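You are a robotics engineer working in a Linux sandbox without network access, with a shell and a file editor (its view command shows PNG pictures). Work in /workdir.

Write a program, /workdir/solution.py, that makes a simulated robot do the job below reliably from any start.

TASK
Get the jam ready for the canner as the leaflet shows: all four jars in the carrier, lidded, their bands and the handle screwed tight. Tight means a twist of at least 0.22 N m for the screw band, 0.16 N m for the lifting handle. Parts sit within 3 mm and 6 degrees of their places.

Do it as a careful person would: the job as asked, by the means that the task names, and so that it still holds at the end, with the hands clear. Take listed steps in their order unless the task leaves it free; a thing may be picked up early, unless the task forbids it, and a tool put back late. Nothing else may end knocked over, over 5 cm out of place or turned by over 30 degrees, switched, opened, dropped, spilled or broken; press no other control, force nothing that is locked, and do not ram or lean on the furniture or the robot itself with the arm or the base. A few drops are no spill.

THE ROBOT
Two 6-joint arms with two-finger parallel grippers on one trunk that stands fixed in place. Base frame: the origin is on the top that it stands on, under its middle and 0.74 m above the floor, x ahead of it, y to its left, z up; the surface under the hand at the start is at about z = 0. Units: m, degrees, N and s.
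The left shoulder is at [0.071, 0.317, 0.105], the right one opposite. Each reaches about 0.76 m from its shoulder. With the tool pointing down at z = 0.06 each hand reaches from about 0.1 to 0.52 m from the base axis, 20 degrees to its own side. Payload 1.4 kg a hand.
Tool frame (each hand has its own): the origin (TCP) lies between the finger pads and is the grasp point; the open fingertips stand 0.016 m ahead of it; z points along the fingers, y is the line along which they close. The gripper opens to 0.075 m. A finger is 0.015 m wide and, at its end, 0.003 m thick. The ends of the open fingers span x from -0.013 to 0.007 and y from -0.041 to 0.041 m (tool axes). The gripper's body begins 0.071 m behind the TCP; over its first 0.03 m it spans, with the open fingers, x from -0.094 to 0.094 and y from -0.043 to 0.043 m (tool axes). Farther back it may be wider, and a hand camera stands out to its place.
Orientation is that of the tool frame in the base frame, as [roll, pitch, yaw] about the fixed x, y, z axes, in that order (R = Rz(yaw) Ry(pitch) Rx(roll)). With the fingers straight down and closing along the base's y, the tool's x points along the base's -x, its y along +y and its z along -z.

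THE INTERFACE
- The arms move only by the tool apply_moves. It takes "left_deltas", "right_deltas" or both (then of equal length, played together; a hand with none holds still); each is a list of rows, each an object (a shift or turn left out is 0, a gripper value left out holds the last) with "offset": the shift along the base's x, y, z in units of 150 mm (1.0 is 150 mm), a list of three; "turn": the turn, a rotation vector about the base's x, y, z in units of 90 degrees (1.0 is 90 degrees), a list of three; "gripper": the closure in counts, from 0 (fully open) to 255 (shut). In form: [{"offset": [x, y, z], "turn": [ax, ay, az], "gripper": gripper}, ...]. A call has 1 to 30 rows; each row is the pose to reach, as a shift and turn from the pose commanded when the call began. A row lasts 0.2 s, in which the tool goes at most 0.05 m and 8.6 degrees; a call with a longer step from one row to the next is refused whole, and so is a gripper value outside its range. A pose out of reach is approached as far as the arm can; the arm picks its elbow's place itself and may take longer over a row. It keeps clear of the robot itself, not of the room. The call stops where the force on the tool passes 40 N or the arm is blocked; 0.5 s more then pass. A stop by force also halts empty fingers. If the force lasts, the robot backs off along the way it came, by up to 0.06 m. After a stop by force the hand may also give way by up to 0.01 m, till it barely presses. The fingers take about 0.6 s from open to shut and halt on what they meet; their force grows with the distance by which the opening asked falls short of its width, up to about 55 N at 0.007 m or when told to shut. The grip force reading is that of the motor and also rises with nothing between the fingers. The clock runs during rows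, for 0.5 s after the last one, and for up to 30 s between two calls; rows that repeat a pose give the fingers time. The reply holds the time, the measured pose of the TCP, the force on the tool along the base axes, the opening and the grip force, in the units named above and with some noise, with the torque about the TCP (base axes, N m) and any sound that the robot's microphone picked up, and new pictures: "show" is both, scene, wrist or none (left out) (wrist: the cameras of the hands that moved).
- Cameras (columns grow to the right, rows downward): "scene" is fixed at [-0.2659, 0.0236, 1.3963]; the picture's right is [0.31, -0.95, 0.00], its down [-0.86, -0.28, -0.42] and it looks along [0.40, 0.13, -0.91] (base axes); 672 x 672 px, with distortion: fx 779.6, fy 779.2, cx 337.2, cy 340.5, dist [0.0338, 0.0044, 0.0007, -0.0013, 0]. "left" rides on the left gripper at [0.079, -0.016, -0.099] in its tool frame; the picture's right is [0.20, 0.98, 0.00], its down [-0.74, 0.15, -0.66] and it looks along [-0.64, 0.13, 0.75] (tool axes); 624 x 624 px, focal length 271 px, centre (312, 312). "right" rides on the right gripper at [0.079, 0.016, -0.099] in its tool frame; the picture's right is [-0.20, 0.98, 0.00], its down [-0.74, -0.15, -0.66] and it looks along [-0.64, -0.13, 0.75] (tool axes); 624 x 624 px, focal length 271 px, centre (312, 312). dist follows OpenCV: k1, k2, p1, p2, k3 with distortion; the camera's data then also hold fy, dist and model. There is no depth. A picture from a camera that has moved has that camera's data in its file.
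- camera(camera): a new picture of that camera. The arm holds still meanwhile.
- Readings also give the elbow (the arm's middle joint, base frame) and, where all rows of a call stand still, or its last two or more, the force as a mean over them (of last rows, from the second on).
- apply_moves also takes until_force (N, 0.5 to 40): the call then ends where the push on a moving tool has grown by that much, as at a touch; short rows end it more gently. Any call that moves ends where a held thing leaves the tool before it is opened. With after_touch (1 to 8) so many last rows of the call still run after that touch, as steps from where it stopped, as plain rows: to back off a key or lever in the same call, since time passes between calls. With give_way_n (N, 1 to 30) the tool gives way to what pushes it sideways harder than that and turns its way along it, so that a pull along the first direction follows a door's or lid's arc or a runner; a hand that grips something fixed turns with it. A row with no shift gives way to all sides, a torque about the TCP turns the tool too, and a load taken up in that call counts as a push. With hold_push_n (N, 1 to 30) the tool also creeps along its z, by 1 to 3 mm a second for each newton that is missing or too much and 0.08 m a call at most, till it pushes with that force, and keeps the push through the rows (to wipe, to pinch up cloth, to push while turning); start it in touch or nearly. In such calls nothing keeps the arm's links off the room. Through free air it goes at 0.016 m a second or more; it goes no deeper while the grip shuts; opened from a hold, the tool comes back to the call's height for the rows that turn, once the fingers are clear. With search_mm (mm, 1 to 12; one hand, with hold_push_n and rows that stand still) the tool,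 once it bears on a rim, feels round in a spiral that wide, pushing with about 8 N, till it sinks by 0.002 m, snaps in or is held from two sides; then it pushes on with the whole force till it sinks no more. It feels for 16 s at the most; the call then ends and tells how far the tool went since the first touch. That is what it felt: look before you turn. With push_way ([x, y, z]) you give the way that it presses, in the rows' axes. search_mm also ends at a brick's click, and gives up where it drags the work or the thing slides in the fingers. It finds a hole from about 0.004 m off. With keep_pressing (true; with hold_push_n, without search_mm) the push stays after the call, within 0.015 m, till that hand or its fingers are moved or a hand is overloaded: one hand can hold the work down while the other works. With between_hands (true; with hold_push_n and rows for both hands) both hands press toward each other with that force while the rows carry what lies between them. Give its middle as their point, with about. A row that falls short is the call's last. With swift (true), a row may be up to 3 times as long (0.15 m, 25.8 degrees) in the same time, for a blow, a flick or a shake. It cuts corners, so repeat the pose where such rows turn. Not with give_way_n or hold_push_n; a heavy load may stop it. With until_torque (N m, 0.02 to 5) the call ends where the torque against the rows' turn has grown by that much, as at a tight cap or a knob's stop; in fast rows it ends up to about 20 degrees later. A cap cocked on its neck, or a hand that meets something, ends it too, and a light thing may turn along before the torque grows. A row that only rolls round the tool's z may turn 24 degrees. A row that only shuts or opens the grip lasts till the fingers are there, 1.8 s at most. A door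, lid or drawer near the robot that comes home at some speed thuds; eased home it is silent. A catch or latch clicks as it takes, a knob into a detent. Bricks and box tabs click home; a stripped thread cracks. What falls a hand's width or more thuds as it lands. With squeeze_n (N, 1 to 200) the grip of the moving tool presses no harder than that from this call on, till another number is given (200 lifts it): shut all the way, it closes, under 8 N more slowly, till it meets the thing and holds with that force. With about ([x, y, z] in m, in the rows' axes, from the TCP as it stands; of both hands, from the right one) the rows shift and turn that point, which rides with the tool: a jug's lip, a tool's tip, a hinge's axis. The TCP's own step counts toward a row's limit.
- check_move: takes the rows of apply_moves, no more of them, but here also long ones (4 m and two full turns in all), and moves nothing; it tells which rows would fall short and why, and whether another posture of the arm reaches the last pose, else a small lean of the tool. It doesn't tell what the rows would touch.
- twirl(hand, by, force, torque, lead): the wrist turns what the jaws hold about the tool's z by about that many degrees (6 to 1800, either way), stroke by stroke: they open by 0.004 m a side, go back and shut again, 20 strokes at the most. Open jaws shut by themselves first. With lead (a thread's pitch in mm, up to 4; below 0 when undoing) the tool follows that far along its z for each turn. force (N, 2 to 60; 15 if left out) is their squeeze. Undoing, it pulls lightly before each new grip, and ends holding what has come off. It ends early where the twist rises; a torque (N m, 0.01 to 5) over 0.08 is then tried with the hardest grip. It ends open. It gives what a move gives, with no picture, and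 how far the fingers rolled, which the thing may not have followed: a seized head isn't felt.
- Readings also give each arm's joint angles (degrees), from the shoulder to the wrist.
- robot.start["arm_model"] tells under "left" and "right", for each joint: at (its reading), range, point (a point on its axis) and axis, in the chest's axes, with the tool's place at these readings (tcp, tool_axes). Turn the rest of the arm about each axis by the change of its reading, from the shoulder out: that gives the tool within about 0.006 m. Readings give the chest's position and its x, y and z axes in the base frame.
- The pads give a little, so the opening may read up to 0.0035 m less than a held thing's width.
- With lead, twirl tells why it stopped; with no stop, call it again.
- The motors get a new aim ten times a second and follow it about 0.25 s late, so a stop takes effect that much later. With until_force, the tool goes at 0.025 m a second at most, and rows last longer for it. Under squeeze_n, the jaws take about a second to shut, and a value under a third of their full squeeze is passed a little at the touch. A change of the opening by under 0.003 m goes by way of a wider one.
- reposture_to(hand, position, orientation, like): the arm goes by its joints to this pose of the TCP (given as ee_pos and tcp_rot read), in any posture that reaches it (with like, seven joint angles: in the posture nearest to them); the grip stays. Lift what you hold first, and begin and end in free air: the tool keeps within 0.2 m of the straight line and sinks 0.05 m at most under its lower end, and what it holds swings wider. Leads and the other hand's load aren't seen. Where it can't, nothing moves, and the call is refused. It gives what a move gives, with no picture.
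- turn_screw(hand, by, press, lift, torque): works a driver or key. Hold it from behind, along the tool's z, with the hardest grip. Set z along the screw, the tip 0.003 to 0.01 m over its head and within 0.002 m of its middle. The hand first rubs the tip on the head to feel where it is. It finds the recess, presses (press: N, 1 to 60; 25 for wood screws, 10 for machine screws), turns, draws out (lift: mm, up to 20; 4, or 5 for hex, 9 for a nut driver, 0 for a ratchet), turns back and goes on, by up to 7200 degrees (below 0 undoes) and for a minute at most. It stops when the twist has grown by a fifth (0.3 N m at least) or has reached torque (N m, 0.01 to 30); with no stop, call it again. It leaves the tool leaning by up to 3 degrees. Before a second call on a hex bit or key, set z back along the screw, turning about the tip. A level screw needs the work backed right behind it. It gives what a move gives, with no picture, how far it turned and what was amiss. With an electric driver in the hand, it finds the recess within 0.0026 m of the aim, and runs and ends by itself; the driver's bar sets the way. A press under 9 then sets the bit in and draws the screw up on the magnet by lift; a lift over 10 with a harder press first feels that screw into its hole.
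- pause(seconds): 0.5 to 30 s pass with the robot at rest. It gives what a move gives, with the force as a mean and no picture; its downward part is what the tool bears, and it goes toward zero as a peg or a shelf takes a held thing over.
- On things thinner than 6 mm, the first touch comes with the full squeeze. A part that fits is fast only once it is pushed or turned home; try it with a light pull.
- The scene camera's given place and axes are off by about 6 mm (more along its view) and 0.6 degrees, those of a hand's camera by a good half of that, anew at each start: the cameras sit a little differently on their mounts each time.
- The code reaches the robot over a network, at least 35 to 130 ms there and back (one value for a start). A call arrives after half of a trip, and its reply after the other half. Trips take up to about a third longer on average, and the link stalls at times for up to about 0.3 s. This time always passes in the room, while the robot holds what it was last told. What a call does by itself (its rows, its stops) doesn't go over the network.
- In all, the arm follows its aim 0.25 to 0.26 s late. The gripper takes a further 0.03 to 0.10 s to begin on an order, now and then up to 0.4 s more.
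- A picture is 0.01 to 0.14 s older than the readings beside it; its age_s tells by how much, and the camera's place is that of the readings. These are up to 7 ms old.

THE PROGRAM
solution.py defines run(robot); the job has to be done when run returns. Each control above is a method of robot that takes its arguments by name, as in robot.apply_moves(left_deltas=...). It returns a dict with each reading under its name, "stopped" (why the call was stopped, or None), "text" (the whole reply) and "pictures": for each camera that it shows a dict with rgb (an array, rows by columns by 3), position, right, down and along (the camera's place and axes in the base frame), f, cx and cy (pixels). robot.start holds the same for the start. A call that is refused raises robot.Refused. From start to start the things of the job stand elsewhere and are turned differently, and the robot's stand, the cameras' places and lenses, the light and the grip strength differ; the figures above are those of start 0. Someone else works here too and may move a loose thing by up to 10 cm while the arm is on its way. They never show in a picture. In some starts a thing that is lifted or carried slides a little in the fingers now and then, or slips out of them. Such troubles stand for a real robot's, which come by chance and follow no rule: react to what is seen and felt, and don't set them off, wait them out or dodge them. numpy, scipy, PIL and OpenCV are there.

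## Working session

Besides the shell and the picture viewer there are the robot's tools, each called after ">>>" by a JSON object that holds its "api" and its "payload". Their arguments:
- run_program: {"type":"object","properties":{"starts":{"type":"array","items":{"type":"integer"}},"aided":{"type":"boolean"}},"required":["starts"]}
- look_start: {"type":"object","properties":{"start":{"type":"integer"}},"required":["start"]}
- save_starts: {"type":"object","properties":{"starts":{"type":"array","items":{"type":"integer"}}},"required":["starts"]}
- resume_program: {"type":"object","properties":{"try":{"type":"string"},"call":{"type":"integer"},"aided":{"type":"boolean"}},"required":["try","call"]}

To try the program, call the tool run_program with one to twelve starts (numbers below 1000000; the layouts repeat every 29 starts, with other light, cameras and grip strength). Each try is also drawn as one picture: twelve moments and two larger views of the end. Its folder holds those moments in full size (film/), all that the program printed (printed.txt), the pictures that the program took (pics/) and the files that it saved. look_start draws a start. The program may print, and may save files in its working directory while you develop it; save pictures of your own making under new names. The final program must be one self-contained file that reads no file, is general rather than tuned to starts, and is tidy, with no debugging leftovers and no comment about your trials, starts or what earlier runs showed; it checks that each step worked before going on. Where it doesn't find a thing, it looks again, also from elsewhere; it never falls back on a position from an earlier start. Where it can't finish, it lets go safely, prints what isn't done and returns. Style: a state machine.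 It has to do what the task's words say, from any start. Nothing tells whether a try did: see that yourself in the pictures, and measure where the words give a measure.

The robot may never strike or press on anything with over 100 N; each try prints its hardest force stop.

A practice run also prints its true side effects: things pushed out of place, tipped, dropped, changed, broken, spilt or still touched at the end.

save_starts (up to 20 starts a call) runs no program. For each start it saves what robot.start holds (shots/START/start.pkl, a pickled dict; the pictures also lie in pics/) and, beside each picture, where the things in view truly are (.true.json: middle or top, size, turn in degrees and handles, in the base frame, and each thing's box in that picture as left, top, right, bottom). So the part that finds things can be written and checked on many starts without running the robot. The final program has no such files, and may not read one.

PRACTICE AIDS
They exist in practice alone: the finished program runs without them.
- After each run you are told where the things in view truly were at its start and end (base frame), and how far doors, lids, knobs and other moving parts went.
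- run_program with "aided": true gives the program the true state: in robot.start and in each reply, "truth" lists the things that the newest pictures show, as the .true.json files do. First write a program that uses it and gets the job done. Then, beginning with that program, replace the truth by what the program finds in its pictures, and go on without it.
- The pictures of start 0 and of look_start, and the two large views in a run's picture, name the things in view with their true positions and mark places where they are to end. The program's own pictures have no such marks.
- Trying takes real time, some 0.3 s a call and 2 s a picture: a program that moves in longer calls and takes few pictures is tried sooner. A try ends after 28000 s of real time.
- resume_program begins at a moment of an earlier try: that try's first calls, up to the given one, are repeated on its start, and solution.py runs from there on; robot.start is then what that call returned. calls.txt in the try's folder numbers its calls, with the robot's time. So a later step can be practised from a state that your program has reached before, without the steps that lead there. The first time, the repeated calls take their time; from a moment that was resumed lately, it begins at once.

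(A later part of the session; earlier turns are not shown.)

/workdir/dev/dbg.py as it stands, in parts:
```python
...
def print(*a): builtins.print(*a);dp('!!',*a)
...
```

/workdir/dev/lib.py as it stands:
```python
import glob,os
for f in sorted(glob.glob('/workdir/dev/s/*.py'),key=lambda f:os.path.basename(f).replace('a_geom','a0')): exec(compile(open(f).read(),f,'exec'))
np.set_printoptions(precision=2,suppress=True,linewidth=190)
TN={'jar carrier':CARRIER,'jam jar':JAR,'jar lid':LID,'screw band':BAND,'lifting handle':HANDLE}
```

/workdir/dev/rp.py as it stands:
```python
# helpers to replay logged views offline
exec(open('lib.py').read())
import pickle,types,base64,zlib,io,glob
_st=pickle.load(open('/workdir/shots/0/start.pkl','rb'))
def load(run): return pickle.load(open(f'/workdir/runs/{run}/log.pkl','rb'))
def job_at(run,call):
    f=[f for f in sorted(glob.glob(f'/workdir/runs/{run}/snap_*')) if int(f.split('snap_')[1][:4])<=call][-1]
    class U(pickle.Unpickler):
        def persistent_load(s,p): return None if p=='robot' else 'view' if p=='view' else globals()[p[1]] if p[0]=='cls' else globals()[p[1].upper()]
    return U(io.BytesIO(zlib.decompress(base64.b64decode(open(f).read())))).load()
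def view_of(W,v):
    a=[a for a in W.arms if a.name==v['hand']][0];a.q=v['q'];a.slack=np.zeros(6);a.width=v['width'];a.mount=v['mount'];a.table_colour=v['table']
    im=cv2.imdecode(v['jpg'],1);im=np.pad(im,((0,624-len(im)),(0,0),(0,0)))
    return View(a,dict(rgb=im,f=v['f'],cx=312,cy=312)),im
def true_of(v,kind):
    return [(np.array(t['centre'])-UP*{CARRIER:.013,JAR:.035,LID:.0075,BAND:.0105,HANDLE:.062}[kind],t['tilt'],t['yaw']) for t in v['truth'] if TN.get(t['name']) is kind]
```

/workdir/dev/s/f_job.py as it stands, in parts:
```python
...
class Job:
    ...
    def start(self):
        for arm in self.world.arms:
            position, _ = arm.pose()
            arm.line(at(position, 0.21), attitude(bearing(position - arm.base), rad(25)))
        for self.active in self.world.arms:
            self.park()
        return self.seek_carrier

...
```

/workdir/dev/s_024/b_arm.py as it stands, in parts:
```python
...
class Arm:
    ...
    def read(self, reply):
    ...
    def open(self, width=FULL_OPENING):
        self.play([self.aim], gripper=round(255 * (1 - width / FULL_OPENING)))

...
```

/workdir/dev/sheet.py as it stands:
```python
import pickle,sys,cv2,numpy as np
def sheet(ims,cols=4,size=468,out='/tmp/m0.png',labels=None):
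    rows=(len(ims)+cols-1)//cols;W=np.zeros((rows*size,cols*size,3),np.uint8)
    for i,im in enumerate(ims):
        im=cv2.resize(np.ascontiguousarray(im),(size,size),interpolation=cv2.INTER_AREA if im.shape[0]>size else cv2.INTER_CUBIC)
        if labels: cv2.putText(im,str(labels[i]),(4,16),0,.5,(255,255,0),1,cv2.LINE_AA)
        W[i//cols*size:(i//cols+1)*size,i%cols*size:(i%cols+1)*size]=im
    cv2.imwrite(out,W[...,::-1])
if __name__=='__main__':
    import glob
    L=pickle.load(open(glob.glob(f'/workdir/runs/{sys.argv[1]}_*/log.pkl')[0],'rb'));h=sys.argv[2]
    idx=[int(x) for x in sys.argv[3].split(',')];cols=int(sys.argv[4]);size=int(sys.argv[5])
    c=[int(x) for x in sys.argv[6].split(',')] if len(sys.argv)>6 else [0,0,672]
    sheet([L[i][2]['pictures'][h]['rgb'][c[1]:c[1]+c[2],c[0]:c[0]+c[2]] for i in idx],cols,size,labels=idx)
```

```bash
cd /workdir/runs; cut -c1-260 024_start3/out.txt | head -190
```

```text
[6 17s] start 
[8 24s] seek_carrier 
[21 77s] calibrate 
   l [-0.5 -0.2  0.5  2.8  2.   0.1] [-2.2  1.4 -0.5 -0.4  1.1  2.4] sd [0.4 0.2 0.6 0.4 0.1 0.4] [2.8 2.5 1.7 0.9 1.  1.6]
   r [ 0.2  0.6  0.9  1.6  1.9 -1. ] [ 2.9 -1.3 -1.1 -1.1  2.4 -1.2] sd [0.4 0.4 0.7 0.7 0.2 0.5] [2.8 2.6 2.2 1.6 1.5 1.9]
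   missing 13 n 0 C [341.3 230.3   0. ] leaflet None
[43 166s] survey 
   l [-0.5 -0.2  1.4  2.1  1.8 -0.3] [-2.1  2.4 -1.4 -0.6  1.   1.9] sd [0.3 0.1 0.4 0.3 0.1 0.3] [2.6 2.2 1.2 0.5 0.8 1.1]
   r [ 0.2  0.6  1.2  1.3  1.9 -1. ] [ 1.7 -2.1  3.6  2.3  3.8  0.7] sd [0.3 0.2 0.6 0.5 0.1 0.4] [2.7 2.3 1.8 0.8 1.  1.4]
   missing 0 n 13 C [341.3 230.4   0. ] leaflet (array([584., 128.,   0.]), np.float64(-2.5))
[43 166s] choose === jar left lean 15 from [420.1 472.7] r399 roll 0 to 0 [406.  243.2] r351 roll 0 stroke None cost -2.1
[46 178s] approach seen-true [-3.3  2.1  0. ]
     settle [-0.   0.5 -1.3] -> [-0.   0.5 -1.3] [-0.   0.3 -0.3] 0
     settle [-1.1 -0.5  1.3] -> [-1.1 -0.5  1.3] [ 0.  -0.3  0.1] 0
[48 182s] grasp 
[49 184s] lift w 0.0536 grip [0.1 0.1 5.9] tilt [-0.1  0.6] sd [0.5 0.3 0.9] held True abs [-4.2  1.5  0.2] truetilt 1
[50 189s] carry w 0.0536 grip [-0.4  0.1  6.3] tilt [-0.2  1.1] sd [0.5 0.3 0.9] held True REL [-0.7 -0.2 -1.1] dots True car True truetilt 1
     settle [-0.9 -0.3 -2.8] -> [-0.8 -0.2 -0.7] [ 0.4  0.1 -1. ] 6
[59 206s] place off [-2.5 -0.1 -1.2] F [0.9 0.2 8.1] -> release
[61 208s] release 
[62 211s] check share 1.0 measured None true (array([-0.8,  0.4, -0. ]), 0) 
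[62 211s] choose === jar left lean 15 from [265.5 424.5] r240 roll 0 to 3 [354.  165.5] r323 roll 0 stroke None cost -1.9
[65 222s] approach seen-true [-2.9  1.1  0. ]
     settle [-1.8 -0.9 -2.7] -> [-1.8 -0.9 -2.7] [-0.5  0.6  0.1] 0
     settle [-0.6 -0.4  0.1] -> [-0.6 -0.4  0.1] [-0.5  0.4  0.4] 0
[67 227s] grasp 
[68 229s] lift w 0.0536 grip [-0.5  0.   3.4] tilt [-0.4 -0.4] sd [0.5 0.2 0.8] held True abs [-2.7  1.6  0.9] truetilt 1
[70 237s] carry w 0.0536 grip [-0.9 -0.1  3.9] tilt [-0.8 -0.2] sd [0.5 0.2 0.8] held True REL [ 0.4  1.  -0.9] dots True car True truetilt 1
     settle [-1.4  0.2 -1.5] -> [-0.2 -0.4 -1.2] [ 0.1 -0.1 -0.7] 1
[74 243s] place off [-1.2  0.1 -1. ] F [0.  0.9 6.9] -> release
[76 246s] release 
[77 248s] check share 1.0 measured None true (array([-0.6,  0.8, -0. ]), 0) 
[77 248s] choose === jar left lean 15 from [223.7 588.2] r331 roll 0 to 1 [328.4 294.8] r268 roll 0 stroke None cost -1.8
[81 262s] approach seen-true [-1.7  3.2  0. ]
     settle [-0.3 -1.1 -1.2] -> [-0.3 -1.1 -1.2] [-0.2  0.   0.1] 0
     settle [-0.8 -1.1  1.1] -> [-0.8 -1.1  1.1] [-0.4  0.1  0.2] 0
[83 266s] grasp 
[84 268s] lift w 0.0536 grip [-0.1  0.   3.4] tilt [-0.4  0.2] sd [0.5 0.2 0.7] held True abs [-2.3  2.   2.5] truetilt 1
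[86 276s] carry w 0.0536 grip [-0.2 -0.   3.4] tilt [-0.3  0.3] sd [0.5 0.2 0.7] held True REL [-0.2 -0.2 -1.1] dots True car True truetilt 1
     settle [-1.2 -0.7  0.6] -> [-0.4 -0.2  0.3] [ 0.2  0.2 -0.7] 1
[90 283s] place off [-1.  -0.1 -0.7] F [-0.2 -0.3  5.6] -> release
[92 285s] release 
[93 288s] check share 0.98 measured None true (array([-0.4,  0.2, -0. ]), 0) 
[93 288s] choose === jar left lean 15 from [320.1 505.5] r331 roll 0 to 2 [276.5 217.2] r232 roll 0 stroke None cost -1.3
[96 298s] approach seen-true [-2.4  2.5  0. ]
     settle [ 1.3 -0.9 -1.2] -> [ 1.3 -0.9 -1.2] [-0.   0.2  0.1] 0
     settle [-0.8 -0.4  1.4] -> [-0.8 -0.4  1.4] [-0.1  0.4 -0.2] 0
[98 302s] grasp 
[99 304s] lift w 0.0536 grip [-0.4  0.   4.8] tilt [-0.2  0. ] sd [0.5 0.2 0.7] held True abs [-3.2  1.9  1.4] truetilt 1
[101 312s] carry w 0.0536 grip [-0.7 -0.   4.9] tilt [-0.1  0.2] sd [0.5 0.2 0.6] held True REL [ 0.2 -0.3 -0.9] dots True car True truetilt 1
     settle [-0.9  0.6 -1. ] -> [-0.7  0.7  0.4] [ 0.2 -0.2 -0.1] 4
[108 325s] place off [-1.1 -0.2 -0.3] F [1.3 0.  9. ] -> release
[110 327s] release 
[111 330s] check share 1.0 measured None true (array([-1.2,  0.6, -0. ]), 0) 
[111 330s] choose === lid left lean 15 from [360.6  43.3] r395 roll 0 to 3 [354.  165.3] r323 roll 0 stroke None cost -2.8
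[114 343s] approach seen-true [-0.8  2.1 -0.5]
     settle [-0.2  0.4  1.8] -> [-0.2  0.4  1.8] [ 0.3  0.1 -0.1] 0
     settle [-0.   0.2  2.6] -> [-0.3  0.5  1.6] [ 0.4 -0.  -1. ] 6
[122 359s] grasp 
[123 361s] lift w 0.0434 grip [-0.1 -0.2 13.8] tilt [ 0.2 -0.7] sd [0.6 0.2 0.8] held True abs [-1.1  1.3  0.7] truetilt 1
[124 366s] carry w 0.0434 grip [-0.3 -0.3 14. ] tilt [ 0.3 -1.2] sd [0.5 0.2 0.8] held True REL [ 0.7 -0.5  0.4] dots True car True truetilt 1
     settle [-0.2 -0.3 -0.3] -> [-0.2 -0.3 -0.3] [0.3 0.3 0.1] 0
[127 370s] place off [-1.6  1.4 -0.8] F [ 1.4 -1.8  4.1] -> release
[129 372s] release 
[130 374s] check share 1.0 measured (array([-1.1,  1. , -0.4]), 1.3) true (array([-1.6,  1.8,  0. ]), 0) 
[130 374s] choose === lid left lean 15 from [236.2 -52.9] r394 roll 0 to 2 [276.4 217.2] r232 roll 0 stroke None cost -2.5
[133 387s] approach seen-true [-0.2 -1.2 -0.5]
     settle [0.9 1.2 0.8] -> [0.9 1.2 0.8] [-0.1 -0.1 -0.1] 0
     settle [-0.6  0.2  2.1] -> [-0.1  0.4  2. ] [0.1 0.1 0.2] 6
[141 403s] grasp 
[142 405s] lift w 0.043 grip [ 0.6 -0.1 13. ] tilt [ 0.2 -0.9] sd [0.6 0.2 0.8] held True abs [-1.2 -0.6  1.6] truetilt 0
[144 411s] carry w 0.043 grip [ 0.8 -0.2 12.6] tilt [ 0.4 -1.2] sd [0.5 0.2 0.8] held True REL [ 0.3 -0.3 -0.2] dots True car True truetilt 1
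     settle [-0.8  0.5 -0.7] -> [-0.4  0.1 -0.7] [-0.1  0.2  0.9] 4
[151 423s] place off [-1.6  0.4 -1. ] F [-0.3  0.2  7. ] -> release
[153 426s] release 
[154 428s] check share 1.0 measured (array([-1.4,  0.3, -0.4]), 1.5) true (array([-1.2,  0.6,  0. ]), 0) 
[154 428s] choose === lid left lean 15 from [112.1  75.3] r231 roll 10 to 1 [328.3 294.9] r268 roll 0 stroke None cost -2.2
[157 440s] approach seen-true [-1.4 -1.2 -0.5]
     settle [-1.2  0.2 -1.9] -> [-1.2  0.2 -1.9] [0.1 0.  0.3] 0
     settle [-0.4  1.5 -1.2] -> [-0.2  0.8 -1.1] [0.3 0.1 0.1] 1
[160 446s] grasp 
[161 448s] lift w 0.0434 grip [-0.4  0.   9.9] tilt [ 0.3 -1. ] sd [0.6 0.2 0.8] held True abs [-3.  -0.2  1.1] truetilt 1
[163 455s] carry w 0.0434 grip [-0.2  0.   9.6] tilt [ 0.6 -1.2] sd [0.6 0.2 0.8] held True REL [ 0.5  0.  -0. ] dots True car True truetilt 1
     settle [-1.4 -0.3 -1.2] -> [-0.3  0.3 -1. ] [ 0.   0.2 -0.7] 1
[167 461s] place off [-1.9 -0.1 -0.8] F [ 0.5 -0.2  6.3] -> release
[169 464s] release 
[170 466s] check share 1.0 measured (array([-1.6, -0.3,  0.3]), 0.8) true (array([-1.4,  0.2,  0. ]), 0) 
[170 466s] choose === lid left lean 29 from [ 119.6 -127.5] r432 roll -40 to 0 [405.8 243.1] r350 roll 0 stroke None cost -1.3
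[174 481s] approach seen-true [-1.3 -4.8 -0.5]
     settle [-1.5 -1.3 -0.1] -> [-1.5 -1.3 -0.1] [ 0.2  0.1 -0. ] 0
     settle [ 0.9 -0.4  2.5] -> [ 0.2 -0.2  0.7] [ 0.1 -0.1 -0.2] 2
[178 489s] grasp 
[179 491s] lift w 0.0434 grip [-0.2  0.1  9.8] tilt [ 0.  -1.8] sd [0.7 0.2 0.9] held True abs [-3.1 -2.7  4. ] truetilt 0
[181 500s] carry w 0.0434 grip [-0.2  0.1  9.8] tilt [ 0.1 -1.8] sd [5.1 0.2 5.1] held False REL [ 2.8 -0.9 -1.6] dots True car True truetilt 0
     settle [-1.2  0.1 -0.2] -> [-0.5  0.2  0.1] [ 0.2  0.3 -0.2] 2
[186 508s] place off [-0.3 -0.2  0.3] F [ 0.3 -0.1  5.3] -> release
[188 510s] release 
[189 512s] check share 0.96 measured (array([-3.3,  0.2,  1.8]), 1.7) true (array([-2.8,  0.4,  2. ]), 10) 
[189 512s] choose === band left lean 15 from [439.6 -42.5] r511 roll 0 to 3 [353.9 165.4] r323 roll 0 stroke [ 90. -90.] cost -1.5
[193 525s] approach seen-true [ 0.4  0.2 -0.5]
     settle [1.1 0.2 0.9] -> [1.1 0.2 0.9] [ 0.2 -0.2 -0.1] 0
     settle [0.1 0.3 0. ] -> [0.1 0.3 0. ] [-0.  -0.1  0.3] 0
[195 530s] grasp 
[196 532s] lift w 0.0508 grip [ 0.2 -0.1  6.5] tilt [ 0.4 -0.5] sd [0.5 0.2 0.7] held True abs [-1.1  1.7 -0.5] truetilt 0
[197 537s] carry w 0.0508 grip [ 0.2 -0.1  6.2] tilt [ 0.5 -0.2] sd [0.4 0.2 0.6] held True REL [ 0.8 -0.5  0.7] dots True car True truetilt 0
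     settle [-0.6 -0.   0. ] -> [-0.6 -0.   0. ] [0.1 0.3 0.2] 0
[200 542s] place off [-1.1 -0.2 -1.2] F [0.3 0.1 7.4] -> engage
[202 547s] engage turned 0 w 0.0504 
[206 559s] screw turned 180 w 0.0504 [0 N20 F19/3 M-0.12 z-2.6] [180 N20 F16/2 M0.06 z-5.5]
[206 559s] tug None
[210 569s] regrip turned 180 w 0.0504 
[214 580s] screw turned 360 w 0.0504 [180 N20 F18/1 M-0.07 z-4.8] [360 N20 F17/2 M0.08 z-7.1]
[214 580s] tug None
[218 590s] regrip turned 360 w 0.0504 
[220 594s] screw turned 410 w 0.0504 [360 N20 F17/2 M-0.05 z-6.1] [410 N20 F18/2 M0.05 z-6.5]
    text 230 ['taken']
[231 607s] tighten turned 490 w 0.0504 [410 N34 F25/8 M0.03 z-12.4] [420 N34 F29/9 M0.07 z-13.4] [430 N36 F31/10 M0.07 z-13.8] [440 N38 F33/10 M0.02 z-14.1] [450 N39 F28/9 M0.11 z-14.1] [460 N41 F30/9 M0.10 z-14.3] [470 N43 F36/9 M0.28 z-15.9] [480 N41 F35/9 M
[233 609s] release 
[234 612s] check share 0.55 measured (array([-0. ,  0.8,  0.1]), 0.7) true (array([-0.6, -0.2, -0.5]), 0) yaw -114.0 below 96.0 diff 150.0
[234 612s] choose === band left lean 22 from [ 297.7 -184. ] r539 roll 0 to 2 [276.2 217.2] r232 roll 0 stroke [ 90. -90.] cost -1.1
[238 625s] approach seen-true [ 1.5 -3.2 -0.5]
     settle [ 1.3  0.8 -0.1] -> [ 1.3  0.8 -0.1] [0.1 0.3 0.1] 0
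     settle [0.1 0.  2. ] -> [-0.   0.6  0.4] [ 0.1 -0.1 -0.1] 1
[241 631s] grasp 
[242 633s] lift w 0.0504 grip [ 1.6 -0.   7.5] tilt [ 0.4 -0.8] sd [0.5 0.2 0.7] held True abs [ 0.3 -1.6 -0.3] truetilt 0
[244 641s] carry w 0.0504 grip [1.6 0.  7.4] tilt [ 0.5 -0.9] sd [0.4 0.1 0.6] held True REL [ 2.4  0.2 -1. ] dots True car True truetilt 0
     settle [-0.6  0.3  0.5] -> [-0.6  0.3  0.5] [-0.1  0.  -0.1] 0
[247 646s] place off [-0.  -0.2 -1.5] F [0.7 0.6 4.7] -> engage
[249 651s] engage turned 0 w 0.05 
[253 663s] screw turned 180 w 0.05 [0 N20 F12/2 M-0.06 z-2.5] [180 N20 F15/1 M0.05 z-5.6]
[253 663s] tug None
[257 672s] regrip turned 180 w 0.05 
[261 684s] screw turned 360 w 0.05 [180 N20 F12/0 M-0.02 z-4.2] [360 N20 F17/1 M0.06 z-7.3]
[261 684s] tug None
[265 694s] regrip turned 360 w 0.05 
[267 698s] screw turned 410 w 0.05 [360 N20 F15/0 M-0.07 z-7.1] [410 N20 F19/1 M0.05 z-7.3]
    text 277 ['taken']
[278 711s] tighten turned 490 w 0.05 [410 N34 F26/10 M0.10 z-9.6] [420 N34 F29/9 M0.07 z-12.2] [430 N36 F30/9 M0.08 z-12.9] [440 N38 F33/10 M0.09 z-13.1] [450 N39 F28/9 M0.05 z-12.0] [460 N41 F32/12 M0.17 z-13.4] [470 N42 F33/11 M0.31 z-13.5] [480 N42 F35/13 M
[280 713s] release 
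[281 715s] check share 0.51 measured (array([-0.1,  0.8,  1.3]), 0.2) true (array([-1.2, -0.4, -0.5]), 0) yaw -51.0 below 111.0 diff 198.0
[281 715s] choose === band right lean 15 from [ 475.  -164.6] r437 roll 0 to None [264.  12.] r373 roll 0 stroke None cost -0.0
[287 738s] approach seen-true [-2.8 -0.1 -0.5]
     settle [ 3.8 -0.2  1. ] -> [-0.3 -0.7  0.4] [-0.1  0.6  0. ] 2
     settle [1.5 0.2 4.1] -> [0.7 0.1 0.3] [ 0.3 -0.  -0.6] 3
[294 752s] grasp 
[295 754s] lift w 0.0508 grip [0.9 0.  7.3] tilt [0.  0.2] sd [0.7 0.3 1. ] held True abs [-3.1 -0.8  1.8] truetilt 0
[297 760s] carry w 0.0508 grip [1.1 0.  7.2] tilt [0.1 0.2] sd [0.7 0.3 1. ] held True abs [-5.5 -2.9  1.3] truetilt 1
     settle [-0.9 -1.2  1.3] -> [-0.9 -1.2  1.3] [0.1 0.3 0. ] 0
[300 764s] place off [-0.6  0.1  1.9] F [0.7 0.1 7.9] -> release
[302 767s] release 
[303 769s] check 
[303 769s] choose === band left lean 15 from [265.4  12.7] r353 roll 0 to 0 [402.1 243.2] r347 roll 0 stroke [ 90. -90.] cost -1.5
[311 798s] approach seen-true [-2.1 -0.9 -0.5]
     settle [ 0.4  1.6 -0.5] -> [ 0.4  1.6 -0.5] [ 0.1  0.  -0.1] 0
     settle [-1.   0.3  1.6] -> [-0.4  0.7  1.7] [-0.3 -0.   0.1] 6
[319 815s] grasp 
[320 817s] lift w 0.0508 grip [ 0.1 -0.   9.3] tilt [0.4 0. ] sd [0.5 0.2 0.7] held True abs [-3.  -0.4  0.9] truetilt 0
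[322 823s] carry w 0.0508 grip [-0.5 -0.1 10. ] tilt [ 0.5 -0.1] sd [0.4 0.1 0.6] held True REL [ 3.3 -1.6 -2.7] dots False car False truetilt 0
     settle [ 0.3 -0.4 -0.6] -> [ 0.3 -0.4 -0.6] [0.3 0.1 0.2] 0
[325 828s] place off [-2.1  0.2  2. ] F [1.6 0.3 2.6] -> engage
[327 833s] engage turned 0 w 0.0504 
[331 845s] screw turned 180 w 0.0504 [0 N20 F11/1 M-0.02 z-4.8] [180 N20 F17/1 M0.05 z-8.1]
[331 845s] tug None
[335 854s] regrip turned 180 w 0.0504 
[339 866s] screw turned 360 w 0.05 [180 N20 F17/2 M-0.07 z-4.2] [360 N20 F19/0 M0.07 z-7.1]
[339 866s] tug None
[343 875s] regrip turned 360 w 0.0504 
[345 879s] screw turned 410 w 0.0504 [360 N20 F18/0 M-0.07 z-6.3] [410 N20 F18/2 M0.04 z-7.0]
    text 354 ['taken']
[355 892s] tighten turned 480 w 0.05 [410 N34 F27/9 M0.00 z-13.5] [420 N34 F28/10 M0.06 z-14.7] [430 N36 F32/12 M0.07 z-14.9] [440 N37 F32/13 M0.09 z-15.1] [450 N38 F30/10 M0.08 z-15.1] [460 N40 F31/11 M0.14 z-15.4] [470 N42 F36/9 M0.33 z-18.0] [480 N41 F34/10
[357 894s] release 
[358 897s] check share 0.55 measured (array([ 1.5, -0.6, -1.2]), 0.6) true (array([-0.8, -0.6, -0.5]), 0) yaw -120.0 below 172.0 diff 68.0
[358 897s] choose === band right lean 8 from [ 189.5 -357.7] r142 roll -40 to None [264.  12.] r373 roll 0 stroke None cost 0.5
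[363 913s] approach seen-true [-0.  -5.1 -0.5]
     settle [ 0.8 -2.4 -1.8] -> [0.5 0.  0.4] [-0.2 -0.2 -0.1] 1
     settle [-0.6 -0.3 -0.1] -> [-0.6 -0.3 -0.1] [ 0.1  0.4 -0.2] 0
[366 920s] grasp 
[367 922s] lift w 0.0508 grip [ 0.5 -0.   6.6] tilt [ 0.1 -0.5] sd [0.6 0.2 0.9] held True abs [ 0.7 -4.4  1.2] truetilt 0
[369 930s] carry w 0.0508 grip [ 0.7 -0.   6.2] tilt [ 0.2 -0.6] sd [0.6 0.2 0.9] held True abs [-4.9 -2.7  0.4] truetilt 1
     settle [1.2 1.4 2.2] -> [1.2 1.4 2.2] [ 0.5 -0.6  0.3] 0
[372 934s] place off [0.1 0.7 0.3] F [ 0.2 -0.8  5.3] -> release
[374 937s] release 
[375 939s] check 
[375 939s] choose === band left lean 15 from [265.3  12.9] r353 roll 0 to 1 [325.1 295.1] r265 roll 0 stroke [ 90. -90.] cost -1.5
[383 968s] approach seen-true [-2.1 -0.7 -0.5]
     settle [0.  1.4 0. ] -> [0.  1.4 0. ] [ 0.1  0.1 -0.1] 0
     settle [-0.4 -0.7  1.2] -> [-0.4 -0.7  1.2] [-0.3 -0.  -0. ] 0
[385 972s] grasp 
[386 974s] lift w 0.0508 grip [ 0.6 -0.2  9.4] tilt [ 0.6 -0.9] sd [0.5 0.2 0.7] held True abs [-2.7 -0.6 -0.4] truetilt 0
[388 981s] carry w 0.0508 grip [ 0.4 -0.1  9.3] tilt [ 0.9 -0.6] sd [0.4 0.1 0.6] held True REL [ 2.9 -1.4 -0.6] dots False car False truetilt 1
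```

```bash
cd /workdir/runs; cat > /tmp/rel.py <<'E'
import re,sys,glob,numpy as np
run=sys.argv[1]
for f in sorted(glob.glob(f'/workdir/runs/{run}_start*/out.txt'),key=lambda f:int(re.search(r'start(\d+)',f)[1])):
    k=re.search(r'start(\d+)',f)[1];cur=''
    for l in open(f):
        if '===' in l: cur=l.split('===')[1].split('stroke')[0]
        m=re.search(r'REL \[(.*?)\]',l)
        if m:
            v=np.array(m[1].split(),float)
            if np.hypot(*v[:2])>float(sys.argv[2]) or 'held False' in l: print(k,l.split()[0],cur.split()[0],cur.split()[1],cur.split()[3],re.findall(r' r\d+',cur),l[l.index('grip'):].strip())
E
python /tmp/rel.py 024 2.0
```

```text
0 [101 jar left 0 [' r127', ' r293'] grip [-0.  -0.2 -1. ] tilt [0.6 2.3] sd [1.4 0.2 1.1] held True REL [-2.6  0.3  3.9] dots True car True truetilt 0
1 [98 jar left 8 [' r164', ' r195'] grip [ 0.2 -0.1  6.3] tilt [-0.4  4.9] sd [1.5 0.2 1.1] held True REL [0.5 3.2 3.7] dots True car True truetilt 1
1 [154 lid right 15 [' r465', ' r468'] grip [-0.   0.2 12.9] tilt [-0.1 -0. ] sd [0.6 0.2 0.9] held True REL [ 1.3 -3.   2.1] dots True car True truetilt 1
1 [172 lid right 22 [' r229', ' r434'] grip [-0.3  0.1 12.2] tilt [0.5 0.1] sd [0.6 0.2 0.9] held True REL [ 1.8 -1.8  2.1] dots True car True truetilt 2
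2 [135 lid left 22 [' r544', ' r311'] grip [-0.6  0.3 10.1] tilt [-0.7 -1.1] sd [0.6 0.2 0.9] held True REL [ 2.4  0.1 -1.6] dots True car True truetilt 1
3 [181 lid left 29 [' r432', ' r350'] grip [-0.2  0.1  9.8] tilt [ 0.1 -1.8] sd [5.1 0.2 5.1] held False REL [ 2.8 -0.9 -1.6] dots True car True truetilt 0
3 [244 band left 22 [' r539', ' r232'] grip [1.6 0.  7.4] tilt [ 0.5 -0.9] sd [0.4 0.1 0.6] held True REL [ 2.4  0.2 -1. ] dots True car True truetilt 0
3 [322 band left 15 [' r353', ' r347'] grip [-0.5 -0.1 10. ] tilt [ 0.5 -0.1] sd [0.4 0.1 0.6] held True REL [ 3.3 -1.6 -2.7] dots False car False truetilt 0
3 [388 band left 15 [' r353', ' r265'] grip [ 0.4 -0.1  9.3] tilt [ 0.9 -0.6] sd [0.4 0.1 0.6] held True REL [ 2.9 -1.4 -0.6] dots False car False truetilt 1
3 [435 handle left 22 [' r116', ' r288'] grip [-0.1 -0.1  3.1] tilt [-1.2 -1.3] sd [0.5 0.2 0.6] held True REL [ 2.5  1.9 -2.6] dots False car False truetilt 2
4 [122 lid right 15 [' r463', ' r452'] grip [ 0.9 -0.2 14.5] tilt [ 0.5 -0.6] sd [0.7 0.3 1. ] held True REL [ 0.6 -2.6  2. ] dots True car True truetilt 2
4 [131 lid right 15 [' r463', ' r452'] grip [-0.4 -0.1 14.2] tilt [ 1.1 -2.4] sd [0.6 0.3 1.1] held True REL [-2.1 -0.6  1.5] dots True car True truetilt 2
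4 [180 lid right 22 [' r337', ' r507'] grip [-2.3 -0.2 11.7] tilt [-0.2 -1.2] sd [0.7 0.2 1. ] held True REL [-1.2 -3.5  3.5] dots True car True truetilt 2
5 [157 lid right 22 [' r499', ' r489'] grip [-1.7  0.5 12.9] tilt [-0.  -0.4] sd [0.9 0.3 1.1] held True REL [-1.5 -1.9  0.7] dots True car True truetilt 1
6 [184 lid left 29 [' r551', ' r316'] grip [ 1.8  0.2 10. ] tilt [ 0.6 -1.2] sd [0.6 0.2 0.8] held True REL [ 3.1  0.3 -2.1] dots True car True truetilt 1
6 [307 band left 15 [' r443', ' r223'] grip [ 1.7 -0.   6.2] tilt [ 0.6 -0.6] sd [0.4 0.1 0.7] held True REL [1.9 0.7 0.1] dots True car True truetilt 0
6 [427 band left 15 [' r492', ' r223'] grip [ 0.7 -0.2  7.1] tilt [ 0.6 -0.2] sd [0.5 0.1 0.6] held True REL [-0.2  2.2 32.9] dots True car True truetilt 0
7 [156 lid right 29 [' r393', ' r541'] grip [ 0.1  0.2 14.1] tilt [-0.3 -0. ] sd [0.8 0.3 1.1] held True REL [-0.8 -2.4  3.9] dots False car False truetilt 2
11 [96 jar left 15 [' r168', ' r402'] grip [ 0.3  0.1 10.9] tilt [0.6 6.7] sd [0.7 0.2 0.9] held True REL [-2.3  2.   0.3] dots True car True truetilt 1
```

```bash
cd /workdir/runs; grep -h 'check share' 024_start*/out.txt | wc -l; for k in 0 1 2 3 4 5 6 7 8 9 10 11; do awk -v k=$k '/===/{split($0,a,"==="); split(a[2],b," "); kind=b[1]} /check share/{print k, kind, $0}' 024_start$k/out.txt; done | grep -v ' jar ' | sed 's/array//g; s/yaw.*//' | cut -c1-150
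```

```text
138
0 lid [125 385s] check share 1.0 measured (([-0.2,  0.6,  0. ]), 0.6) true (([0.1, 0.7, 0. ]), 0) 
0 lid [150 447s] check share 0.99 measured (([-1.2, -0.7, -0.5]), 0.9) true (([-1.7,  0.1,  0. ]), 0) 
0 lid [168 495s] check share 1.0 measured (([-0.3, -0.4,  0.1]), 0.6) true (([-0.3, -0.1,  0. ]), 0) 
0 lid [204 589s] check share 1.0 measured (([-1.4,  0. , -0.5]), 0.4) true (([-1.1,  0.3,  0. ]), 0) 
0 band [265 717s] check share 0.53 measured (([0.9, 0.1, 0.1]), 0.8) true (([-0.7,  0.1, -0.5]), 0) 
0 band [314 828s] check share 0.53 measured (([ 0. , -0.7, -0.8]), 0.3) true (([-0.3, -0.1, -0.5]), 0) 
0 band [363 938s] check share 0.55 measured (([0. , 0.6, 0.3]), 1.8) true (([ 0.1, -0.3, -0.5]), 0) 
0 band [473 1174s] check share 0.51 measured (([-0.8, -0.2,  0.2]), 1.1) true (([-1.1, -0.7, -0.5]), 0) 
0 handle [595 1428s] check share 0.93 measured (([ 0.4,  0.3, -1.6]), 1.8) true (([0., 0., 0.]), 0) 
1 lid [124 351s] check share 1.0 measured (([-0.4, -0.9, -0.7]), 0.5) true (([-0.8,  0.3,  0. ]), 0) 
1 lid [141 391s] check share 1.0 measured (([-0.3, -1.1,  0.1]), 1.1) true (([-0.7, -0.2,  0. ]), 0) 
1 lid [162 438s] check share 1.0 measured (([ 0.8, -1.3, -0.1]), 0.7) true (([-0.3,  0.2,  0. ]), 0) 
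1 lid [182 488s] check share 1.0 measured (([-0. , -2.4,  0.7]), 0.6) true (([-1.2, -1.3,  0. ]), 0) 
1 band [234 606s] check share 0.55 measured (([ 12.3,   2.7, -10. ]), 13.9) true (([ 0.2,  0.3, -0.5]), 0) 
1 band [254 637s] check share 0.45 measured (([-0.7, -2.7,  1.4]), 2.5) true (([ 0.2,  0.3, -0.5]), 0) 
1 band [309 766s] check share 0.55 measured (([-0.3,  2.5,  0.9]), 2.6) true (([-0.3,  1.2, -0.5]), 0) 
1 band [368 893s] check share 0.32 measured (([ 0.8, -0.1,  0.4]), 0.9) true (([ 0.3, -0.2, -0.5]), 0) 
1 band [439 1053s] check share 0.54 measured (([0.6, 0.8, 1.2]), 1.7) true (([-0.2,  0.7, -0.5]), 0) 
1 handle [551 1298s] check share 0.63 measured (([ 2.2, -0.8, -1.6]), 3.1) true (([0., 0., 0.]), 0) 
2 lid [120 338s] check share 1.0 measured (([-0.8,  1. , -1.1]), 1.4) true (([-2.2,  1. ,  0. ]), 0) 
2 lid [141 384s] check share 1.0 measured (([-0.5,  0.8, -0.9]), 0.7) true (([-1. ,  1.2,  0. ]), 0) 
2 lid [162 432s] check share 1.0 measured (([ 1.3, -0.2, -3.6]), 3.6) true (([-0.8, -0. ,  0. ]), 0) 
2 lid [201 528s] check share 1.0 measured (([-1.5,  0.7, -0.9]), 0.8) true (([-1. ,  0.8,  0. ]), 0) 
2 band [246 627s] check share 0.55 measured (([0.1, 0.9, 0.8]), 1.1) true (([-1. ,  1.2, -0.5]), 0) 
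2 band [302 741s] check share 0.56 measured (([ 0.4, -0.2, -0.8]), 0.5) true (([-1.2, -1. , -0.5]), 0) 
2 band [372 906s] check share 0.53 measured (([-1.2,  1.8,  2.3]), 2.6) true (([ 0.3,  0.2, -0.5]), 0) 
2 band [437 1058s] check share 0.53 measured (([-2. ,  0.6,  1.3]), 2.2) true (([-0.8, -0.3, -0.5]), 0) 
3 lid [130 374s] check share 1.0 measured (([-1.1,  1. , -0.4]), 1.3) true (([-1.6,  1.8,  0. ]), 0) 
3 lid [154 428s] check share 1.0 measured (([-1.4,  0.3, -0.4]), 1.5) true (([-1.2,  0.6,  0. ]), 0) 
3 lid [170 466s] check share 1.0 measured (([-1.6, -0.3,  0.3]), 0.8) true (([-1.4,  0.2,  0. ]), 0) 
3 lid [189 512s] check share 0.96 measured (([-3.3,  0.2,  1.8]), 1.7) true (([-2.8,  0.4,  2. ]), 10) 
3 band [234 612s] check share 0.55 measured (([-0. ,  0.8,  0.1]), 0.7) true (([-0.6, -0.2, -0.5]), 0) 
3 band [281 715s] check share 0.51 measured (([-0.1,  0.8,  1.3]), 0.2) true (([-1.2, -0.4, -0.5]), 0) 
3 band [358 897s] check share 0.55 measured (([ 1.5, -0.6, -1.2]), 0.6) true (([-0.8, -0.6, -0.5]), 0) 
3 band [425 1056s] check share 0.57 measured (([-0.9,  0.8, -0.1]), 1.5) true (([-0.4,  0.2, -0.5]), 0) 
3 handle [536 1306s] check share 0.9 measured (([ 1.7, -0.8, -2.3]), 1.4) true (([0., 0., 0.]), 0) 
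4 lid [143 406s] check share 1.0 measured (([ 0.9,  0. , -0.1]), 0.9) true (([0.6, 0.8, 0. ]), 0) 
4 lid [164 463s] check share 1.0 measured (([-0.8,  0.7, -1.1]), 0.8) true (([-0.8, -0.4,  0. ]), 0) 
5 lid [126 350s] check share 1.0 measured (([-1.3, -1.1, -0.7]), 0.6) true (([-1. , -0.7,  0. ]), 0) 
5 lid [143 399s] check share 1.0 measured (([-1.3,  0.5, -0.9]), 0.8) true (([-0.7,  1. ,  0. ]), 0) 
5 lid [165 454s] check share 1.0 measured (([-0.3, -1.4, -1. ]), 0.6) true (([ 0.7, -1. ,  0. ]), 0) 
5 lid [187 510s] check share 1.0 measured (([-1.8, -0.3, -0.3]), 0.6) true (([-1. , -0.3,  0. ]), 0) 
5 band [246 637s] check share 0.42 measured (([-0.2, -1.6,  0.7]), 0.8) true (([ 0. , -1.7, -0.5]), 0) 
6 lid [131 362s] check share 1.0 measured (([-1.1,  0.8, -0.6]), 0.9) true (([-1.6,  0.6,  0. ]), 0) 
6 lid [150 405s] check share 1.0 measured (([-1.4,  0.2, -0.4]), 0.7) true (([-1.6, -0.6,  0. ]), 0) 
6 lid [168 447s] check share 0.96 measured (([-0.2, -0.6, -1.4]), 0.8) true (([-1.4, -1.4,  0. ]), 0) 
6 lid [196 514s] check share 0.95 measured (([-3.2, -0.1,  1.2]), 3.8) true (([-3.4, -0.6,  2. ]), 12) 
6 band [246 626s] check share 0.53 measured (([-0.5,  0. , -0.3]), 1.3) true (([ 0.4, -0.6, -0.5]), 0) 
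6 band [293 730s] check share 0.54 measured (([-0.5,  0.9,  0.9]), 1.5) true (([-1.6, -0.4, -0.5]), 0) 
6 band [347 857s] check share 0.24 measured None true (([-0.4, -0.4, -0.5]), 0) 
6 band [475 1236s] check share 0.27 measured (([-0.9,  0.1,  0.3]), 0.3) true (([-1.4, -0.6, -0.5]), 0) 
7 lid [120 351s] check share 1.0 measured (([-1.2,  0.2, -0.5]), 1.2) true (([-0.3, -0.3,  0. ]), 0) 
7 lid [139 402s] check share 1.0 measured (([-0.8,  0.9,  0.7]), 1.0) true (([-0.3,  0.3,  0. ]), 0) 
7 lid [163 460s] check share 1.0 measured (([-0.7,  0.1, -1. ]), 1.1) true (([-0.7,  0.7,  0. ]), 0) 
7 lid [197 547s] check share 1.0 measured (([-1.4, -1.3, -0.2]), 0.7) true (([-0.7, -0.7,  0. ]), 0) 
7 band [254 666s] check share 0.55 measured (([-1. , -0.4,  2. ]), 1.3) true (([-0.3, -0.3, -0.5]), 0) 
7 band [301 768s] check share 0.55 measured (([0.9, 1.1, 0.6]), 0.1) true (([-0.3,  0.3, -0.5]), 0) 
7 band [382 951s] check share 0.5 measured (([-1.3, -0.6,  1.6]), 1.1) true (([-0.7, -0.7, -0.5]), 0) 
8 lid [137 422s] check share 0.99 measured (([-0.8,  0.1, -0.1]), 0.4) true (([ 0., -0.,  0.]), 0) 
8 lid [152 456s] check share 1.0 measured (([-0.2,  0.1,  0. ]), 0.4) true (([ 1., -1.,  0.]), 0) 
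8 lid [171 500s] check share 1.0 measured (([ 0.5, -0.5, -1.3]), 2.1) true (([-0., -2.,  0.]), 0) 
8 lid [213 606s] check share 1.0 measured (([-1.4, -0.4, -0.2]), 0.7) true (([-1., -1.,  0.]), 0) 
8 band [260 708s] check share 0.54 measured (([0.2, 1.1, 0.5]), 2.3) true (([-0. , -0. , -0.5]), 0) 
9 lid [155 470s] check share 1.0 measured (([-0.7, -0.5, -0.2]), 0.7) true (([-1.8, -0.7,  0. ]), 0) 
9 lid [171 508s] check share 1.0 measured (([ 0.6, -0.2, -0.9]), 1.6) true (([-0.7, -0.2,  0. ]), 0) 
9 lid [188 548s] check share 1.0 measured (([-1.1, -0.8, -0.6]), 0.7) true (([-1.3, -0.8,  0. ]), 0) 
9 lid [206 595s] check share 1.0 measured (([ 0. , -1.1,  0.5]), 1.0) true (([-1.2, -0.3,  0. ]), 0) 
9 band [262 723s] check share 0.55 measured (([12.4, -4.1, -9.3]), 12.4) true (([-0.3, -0.8, -0.5]), 0) 
9 band [280 753s] check share 0.36 measured (([ 0.5, -1.4,  0.2]), 1.6) true (([ 0.7, -0.8, -0.5]), 0) 
9 band [336 877s] check share 0.53 measured (([-0.2, -0.1,  1.3]), 0.9) true (([-0.8, -1.7, -0.5]), 0) 
9 band [419 1074s] check share 0.55 measured (([12.3, -0.6, -9.2]), 12.4) true (([-0.2,  0.7, -0.5]), 0) 
9 band [436 1108s] check share 0.55 measured (([10.9, -1. , -8. ]), 10.2) true (([-0.2, -0.3, -0.5]), 0) 
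9 band [455 1144s] check share 0.55 measured (([10.1, -1.1, -7.4]), 10.4) true (([-0.2,  0.7, -0.5]), 0) 
9 band [473 1179s] check share 0.54 measured (([13.5, -0.8, -9.7]), 11.7) true (([ 0.8,  0.7, -0.5]), 0) 
9 band [493 1216s] check share 0.55 measured (([12.9, -0.1, -7.9]), 13.2) true (([ 0.8,  0.7, -0.5]), 0) 
10 lid [129 361s] check share 1.0 measured (([-1.1,  0.8, -1.3]), 1.7) true (([-1.2,  0.3,  0. ]), 0) 
10 lid [149 406s] check share 1.0 measured (([-1.6,  0.3, -0.3]), 1.0) true (([-1.3, -0.2,  0. ]), 0) 
10 lid [165 444s] check share 1.0 measured (([-1.6, -0.5, -0.3]), 0.7) true (([-0.8, -1.3,  0. ]), 0) 
10 lid [186 494s] check share 1.0 measured (([-0.6,  0. , -1.9]), 2.6) true (([-1.7,  0.2,  0. ]), 0) 
10 band [230 593s] check share 0.54 measured (([-0.6,  0.3,  0.5]), 1.4) true (([-1.2,  0.3, -0.5]), 0) 
10 band [281 709s] check share 0.54 measured (([ 0. , -0. ,  0.3]), 0.2) true (([ 0.3,  0.2, -0.5]), 0) 
10 band [337 828s] check share 0.51 measured (([ 0.1, -1.1,  0.3]), 0.9) true (([ 0.2, -1.3, -0.5]), 0) 
10 band [413 1000s] check share 0.52 measured (([-1.4,  0.3,  0.7]), 0.7) true (([-1.3, -0.2, -0.5]), 0) 
10 handle [538 1262s] check share 0.86 measured (([ 1.2,  0. , -1.9]), 3.3) true (([0., 0., 0.]), 0) 
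11 lid [124 363s] check share 1.0 measured (([-1. , -1.1,  0.8]), 0.2) true (([ 0.7, -1.3,  0. ]), 0) 
11 lid [140 401s] check share 1.0 measured (([-1.1, -0.6, -0.3]), 0.9) true (([ 0.3, -0.3,  0. ]), 0) 
11 lid [159 455s] check share 1.0 measured (([-0.4,  0.2, -1.6]), 0.9) true (([-0.4,  1. ,  0. ]), 0) 
11 lid [181 504s] check share 1.0 measured (([-0.8, -0.6, -2.1]), 1.2) true (([-1. , -0.6,  0. ]), 0) 
11 band [238 635s] check share 0.55 measured (([ 0.4,  0.4, -1.2]), 0.6) true (([-0.3, -1.3, -0.5]), 0) 
11 band [305 786s] check share 0.55 measured (([-2. , -1.1,  2.9]), 2.3) true (([-0.3,  0.3, -0.5]), 0) 
```

```bash
cd /workdir/dev; python - <<'E'
exec(open('rp.py').read())
for r,lo,hi in (('1',230,240),('9',415,440),('6',343,350),('8',258,270),('9',336,350),('10',230,240)):
    L,V=load('024_start'+r);print(r,[(v['call'],v['state']) for v in V if lo<=v['call']<=hi])
E
python t15.py BAND 1:230,233,234 9:415,417,419 6:344,345,347 8:262,267 9:339,340,346 10:234 2>&1 | tail -3
```

```text
1 [(231, 'check'), (233, 'check'), (234, 'check')]
9 [(416, 'check'), (418, 'check'), (419, 'check'), (434, 'check'), (435, 'check'), (436, 'check')]
6 [(344, 'check'), (346, 'check'), (347, 'check'), (348, 'survey'), (349, 'survey'), (350, 'survey')]
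8 [(260, 'check'), (262, 'approach'), (264, 'recover'), (265, 'recover'), (267, 'approach')]
9 [(336, 'check'), (339, 'approach'), (340, 'approach'), (342, 'recover'), (343, 'recover'), (345, 'approach'), (346, 'approach'), (348, 'recover'), (350, 'recover')]
10 [(230, 'check'), (233, 'approach'), (234, 'approach'), (236, 'recover'), (237, 'recover'), (239, 'approach'), (240, 'approach')]
    v=[v for v in V if v['call']==c][0];W=job_at(run,c).world;view,im=view_of(W,v);W.find_carrier(view)
      ~~~~~~~~~~~~~~~~~~~~~~~~~~~~~~^^^
IndexError: list index out of range
```

```bash
cd /workdir/dev; python t15.py BAND 1:231,233,234 9:416,418,419 6:344,346,347 8:262,267 9:339,340,346 10:234 2>&1 | tail -3; cat sheet.py
```

```text
import pickle,sys,cv2,numpy as np
def sheet(ims,cols=4,size=468,out='/tmp/m0.png',labels=None):
    rows=(len(ims)+cols-1)//cols;W=np.zeros((rows*size,cols*size,3),np.uint8)
    for i,im in enumerate(ims):
        im=cv2.resize(np.ascontiguousarray(im),(size,size),interpolation=cv2.INTER_AREA if im.shape[0]>size else cv2.INTER_CUBIC)
        if labels: cv2.putText(im,str(labels[i]),(4,16),0,.5,(255,255,0),1,cv2.LINE_AA)
        W[i//cols*size:(i//cols+1)*size,i%cols*size:(i%cols+1)*size]=im
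    cv2.imwrite(out,W[...,::-1])
if __name__=='__main__':
    import glob
    L=pickle.load(open(glob.glob(f'/workdir/runs/{sys.argv[1]}_*/log.pkl')[0],'rb'));h=sys.argv[2]
    idx=[int(x) for x in sys.argv[3].split(',')];cols=int(sys.argv[4]);size=int(sys.argv[5])
    c=[int(x) for x in sys.argv[6].split(',')] if len(sys.argv)>6 else [0,0,672]
    sheet([L[i][2]['pictures'][h]['rgb'][c[1]:c[1]+c[2],c[0]:c[0]+c[2]] for i in idx],cols,size,labels=idx)
```

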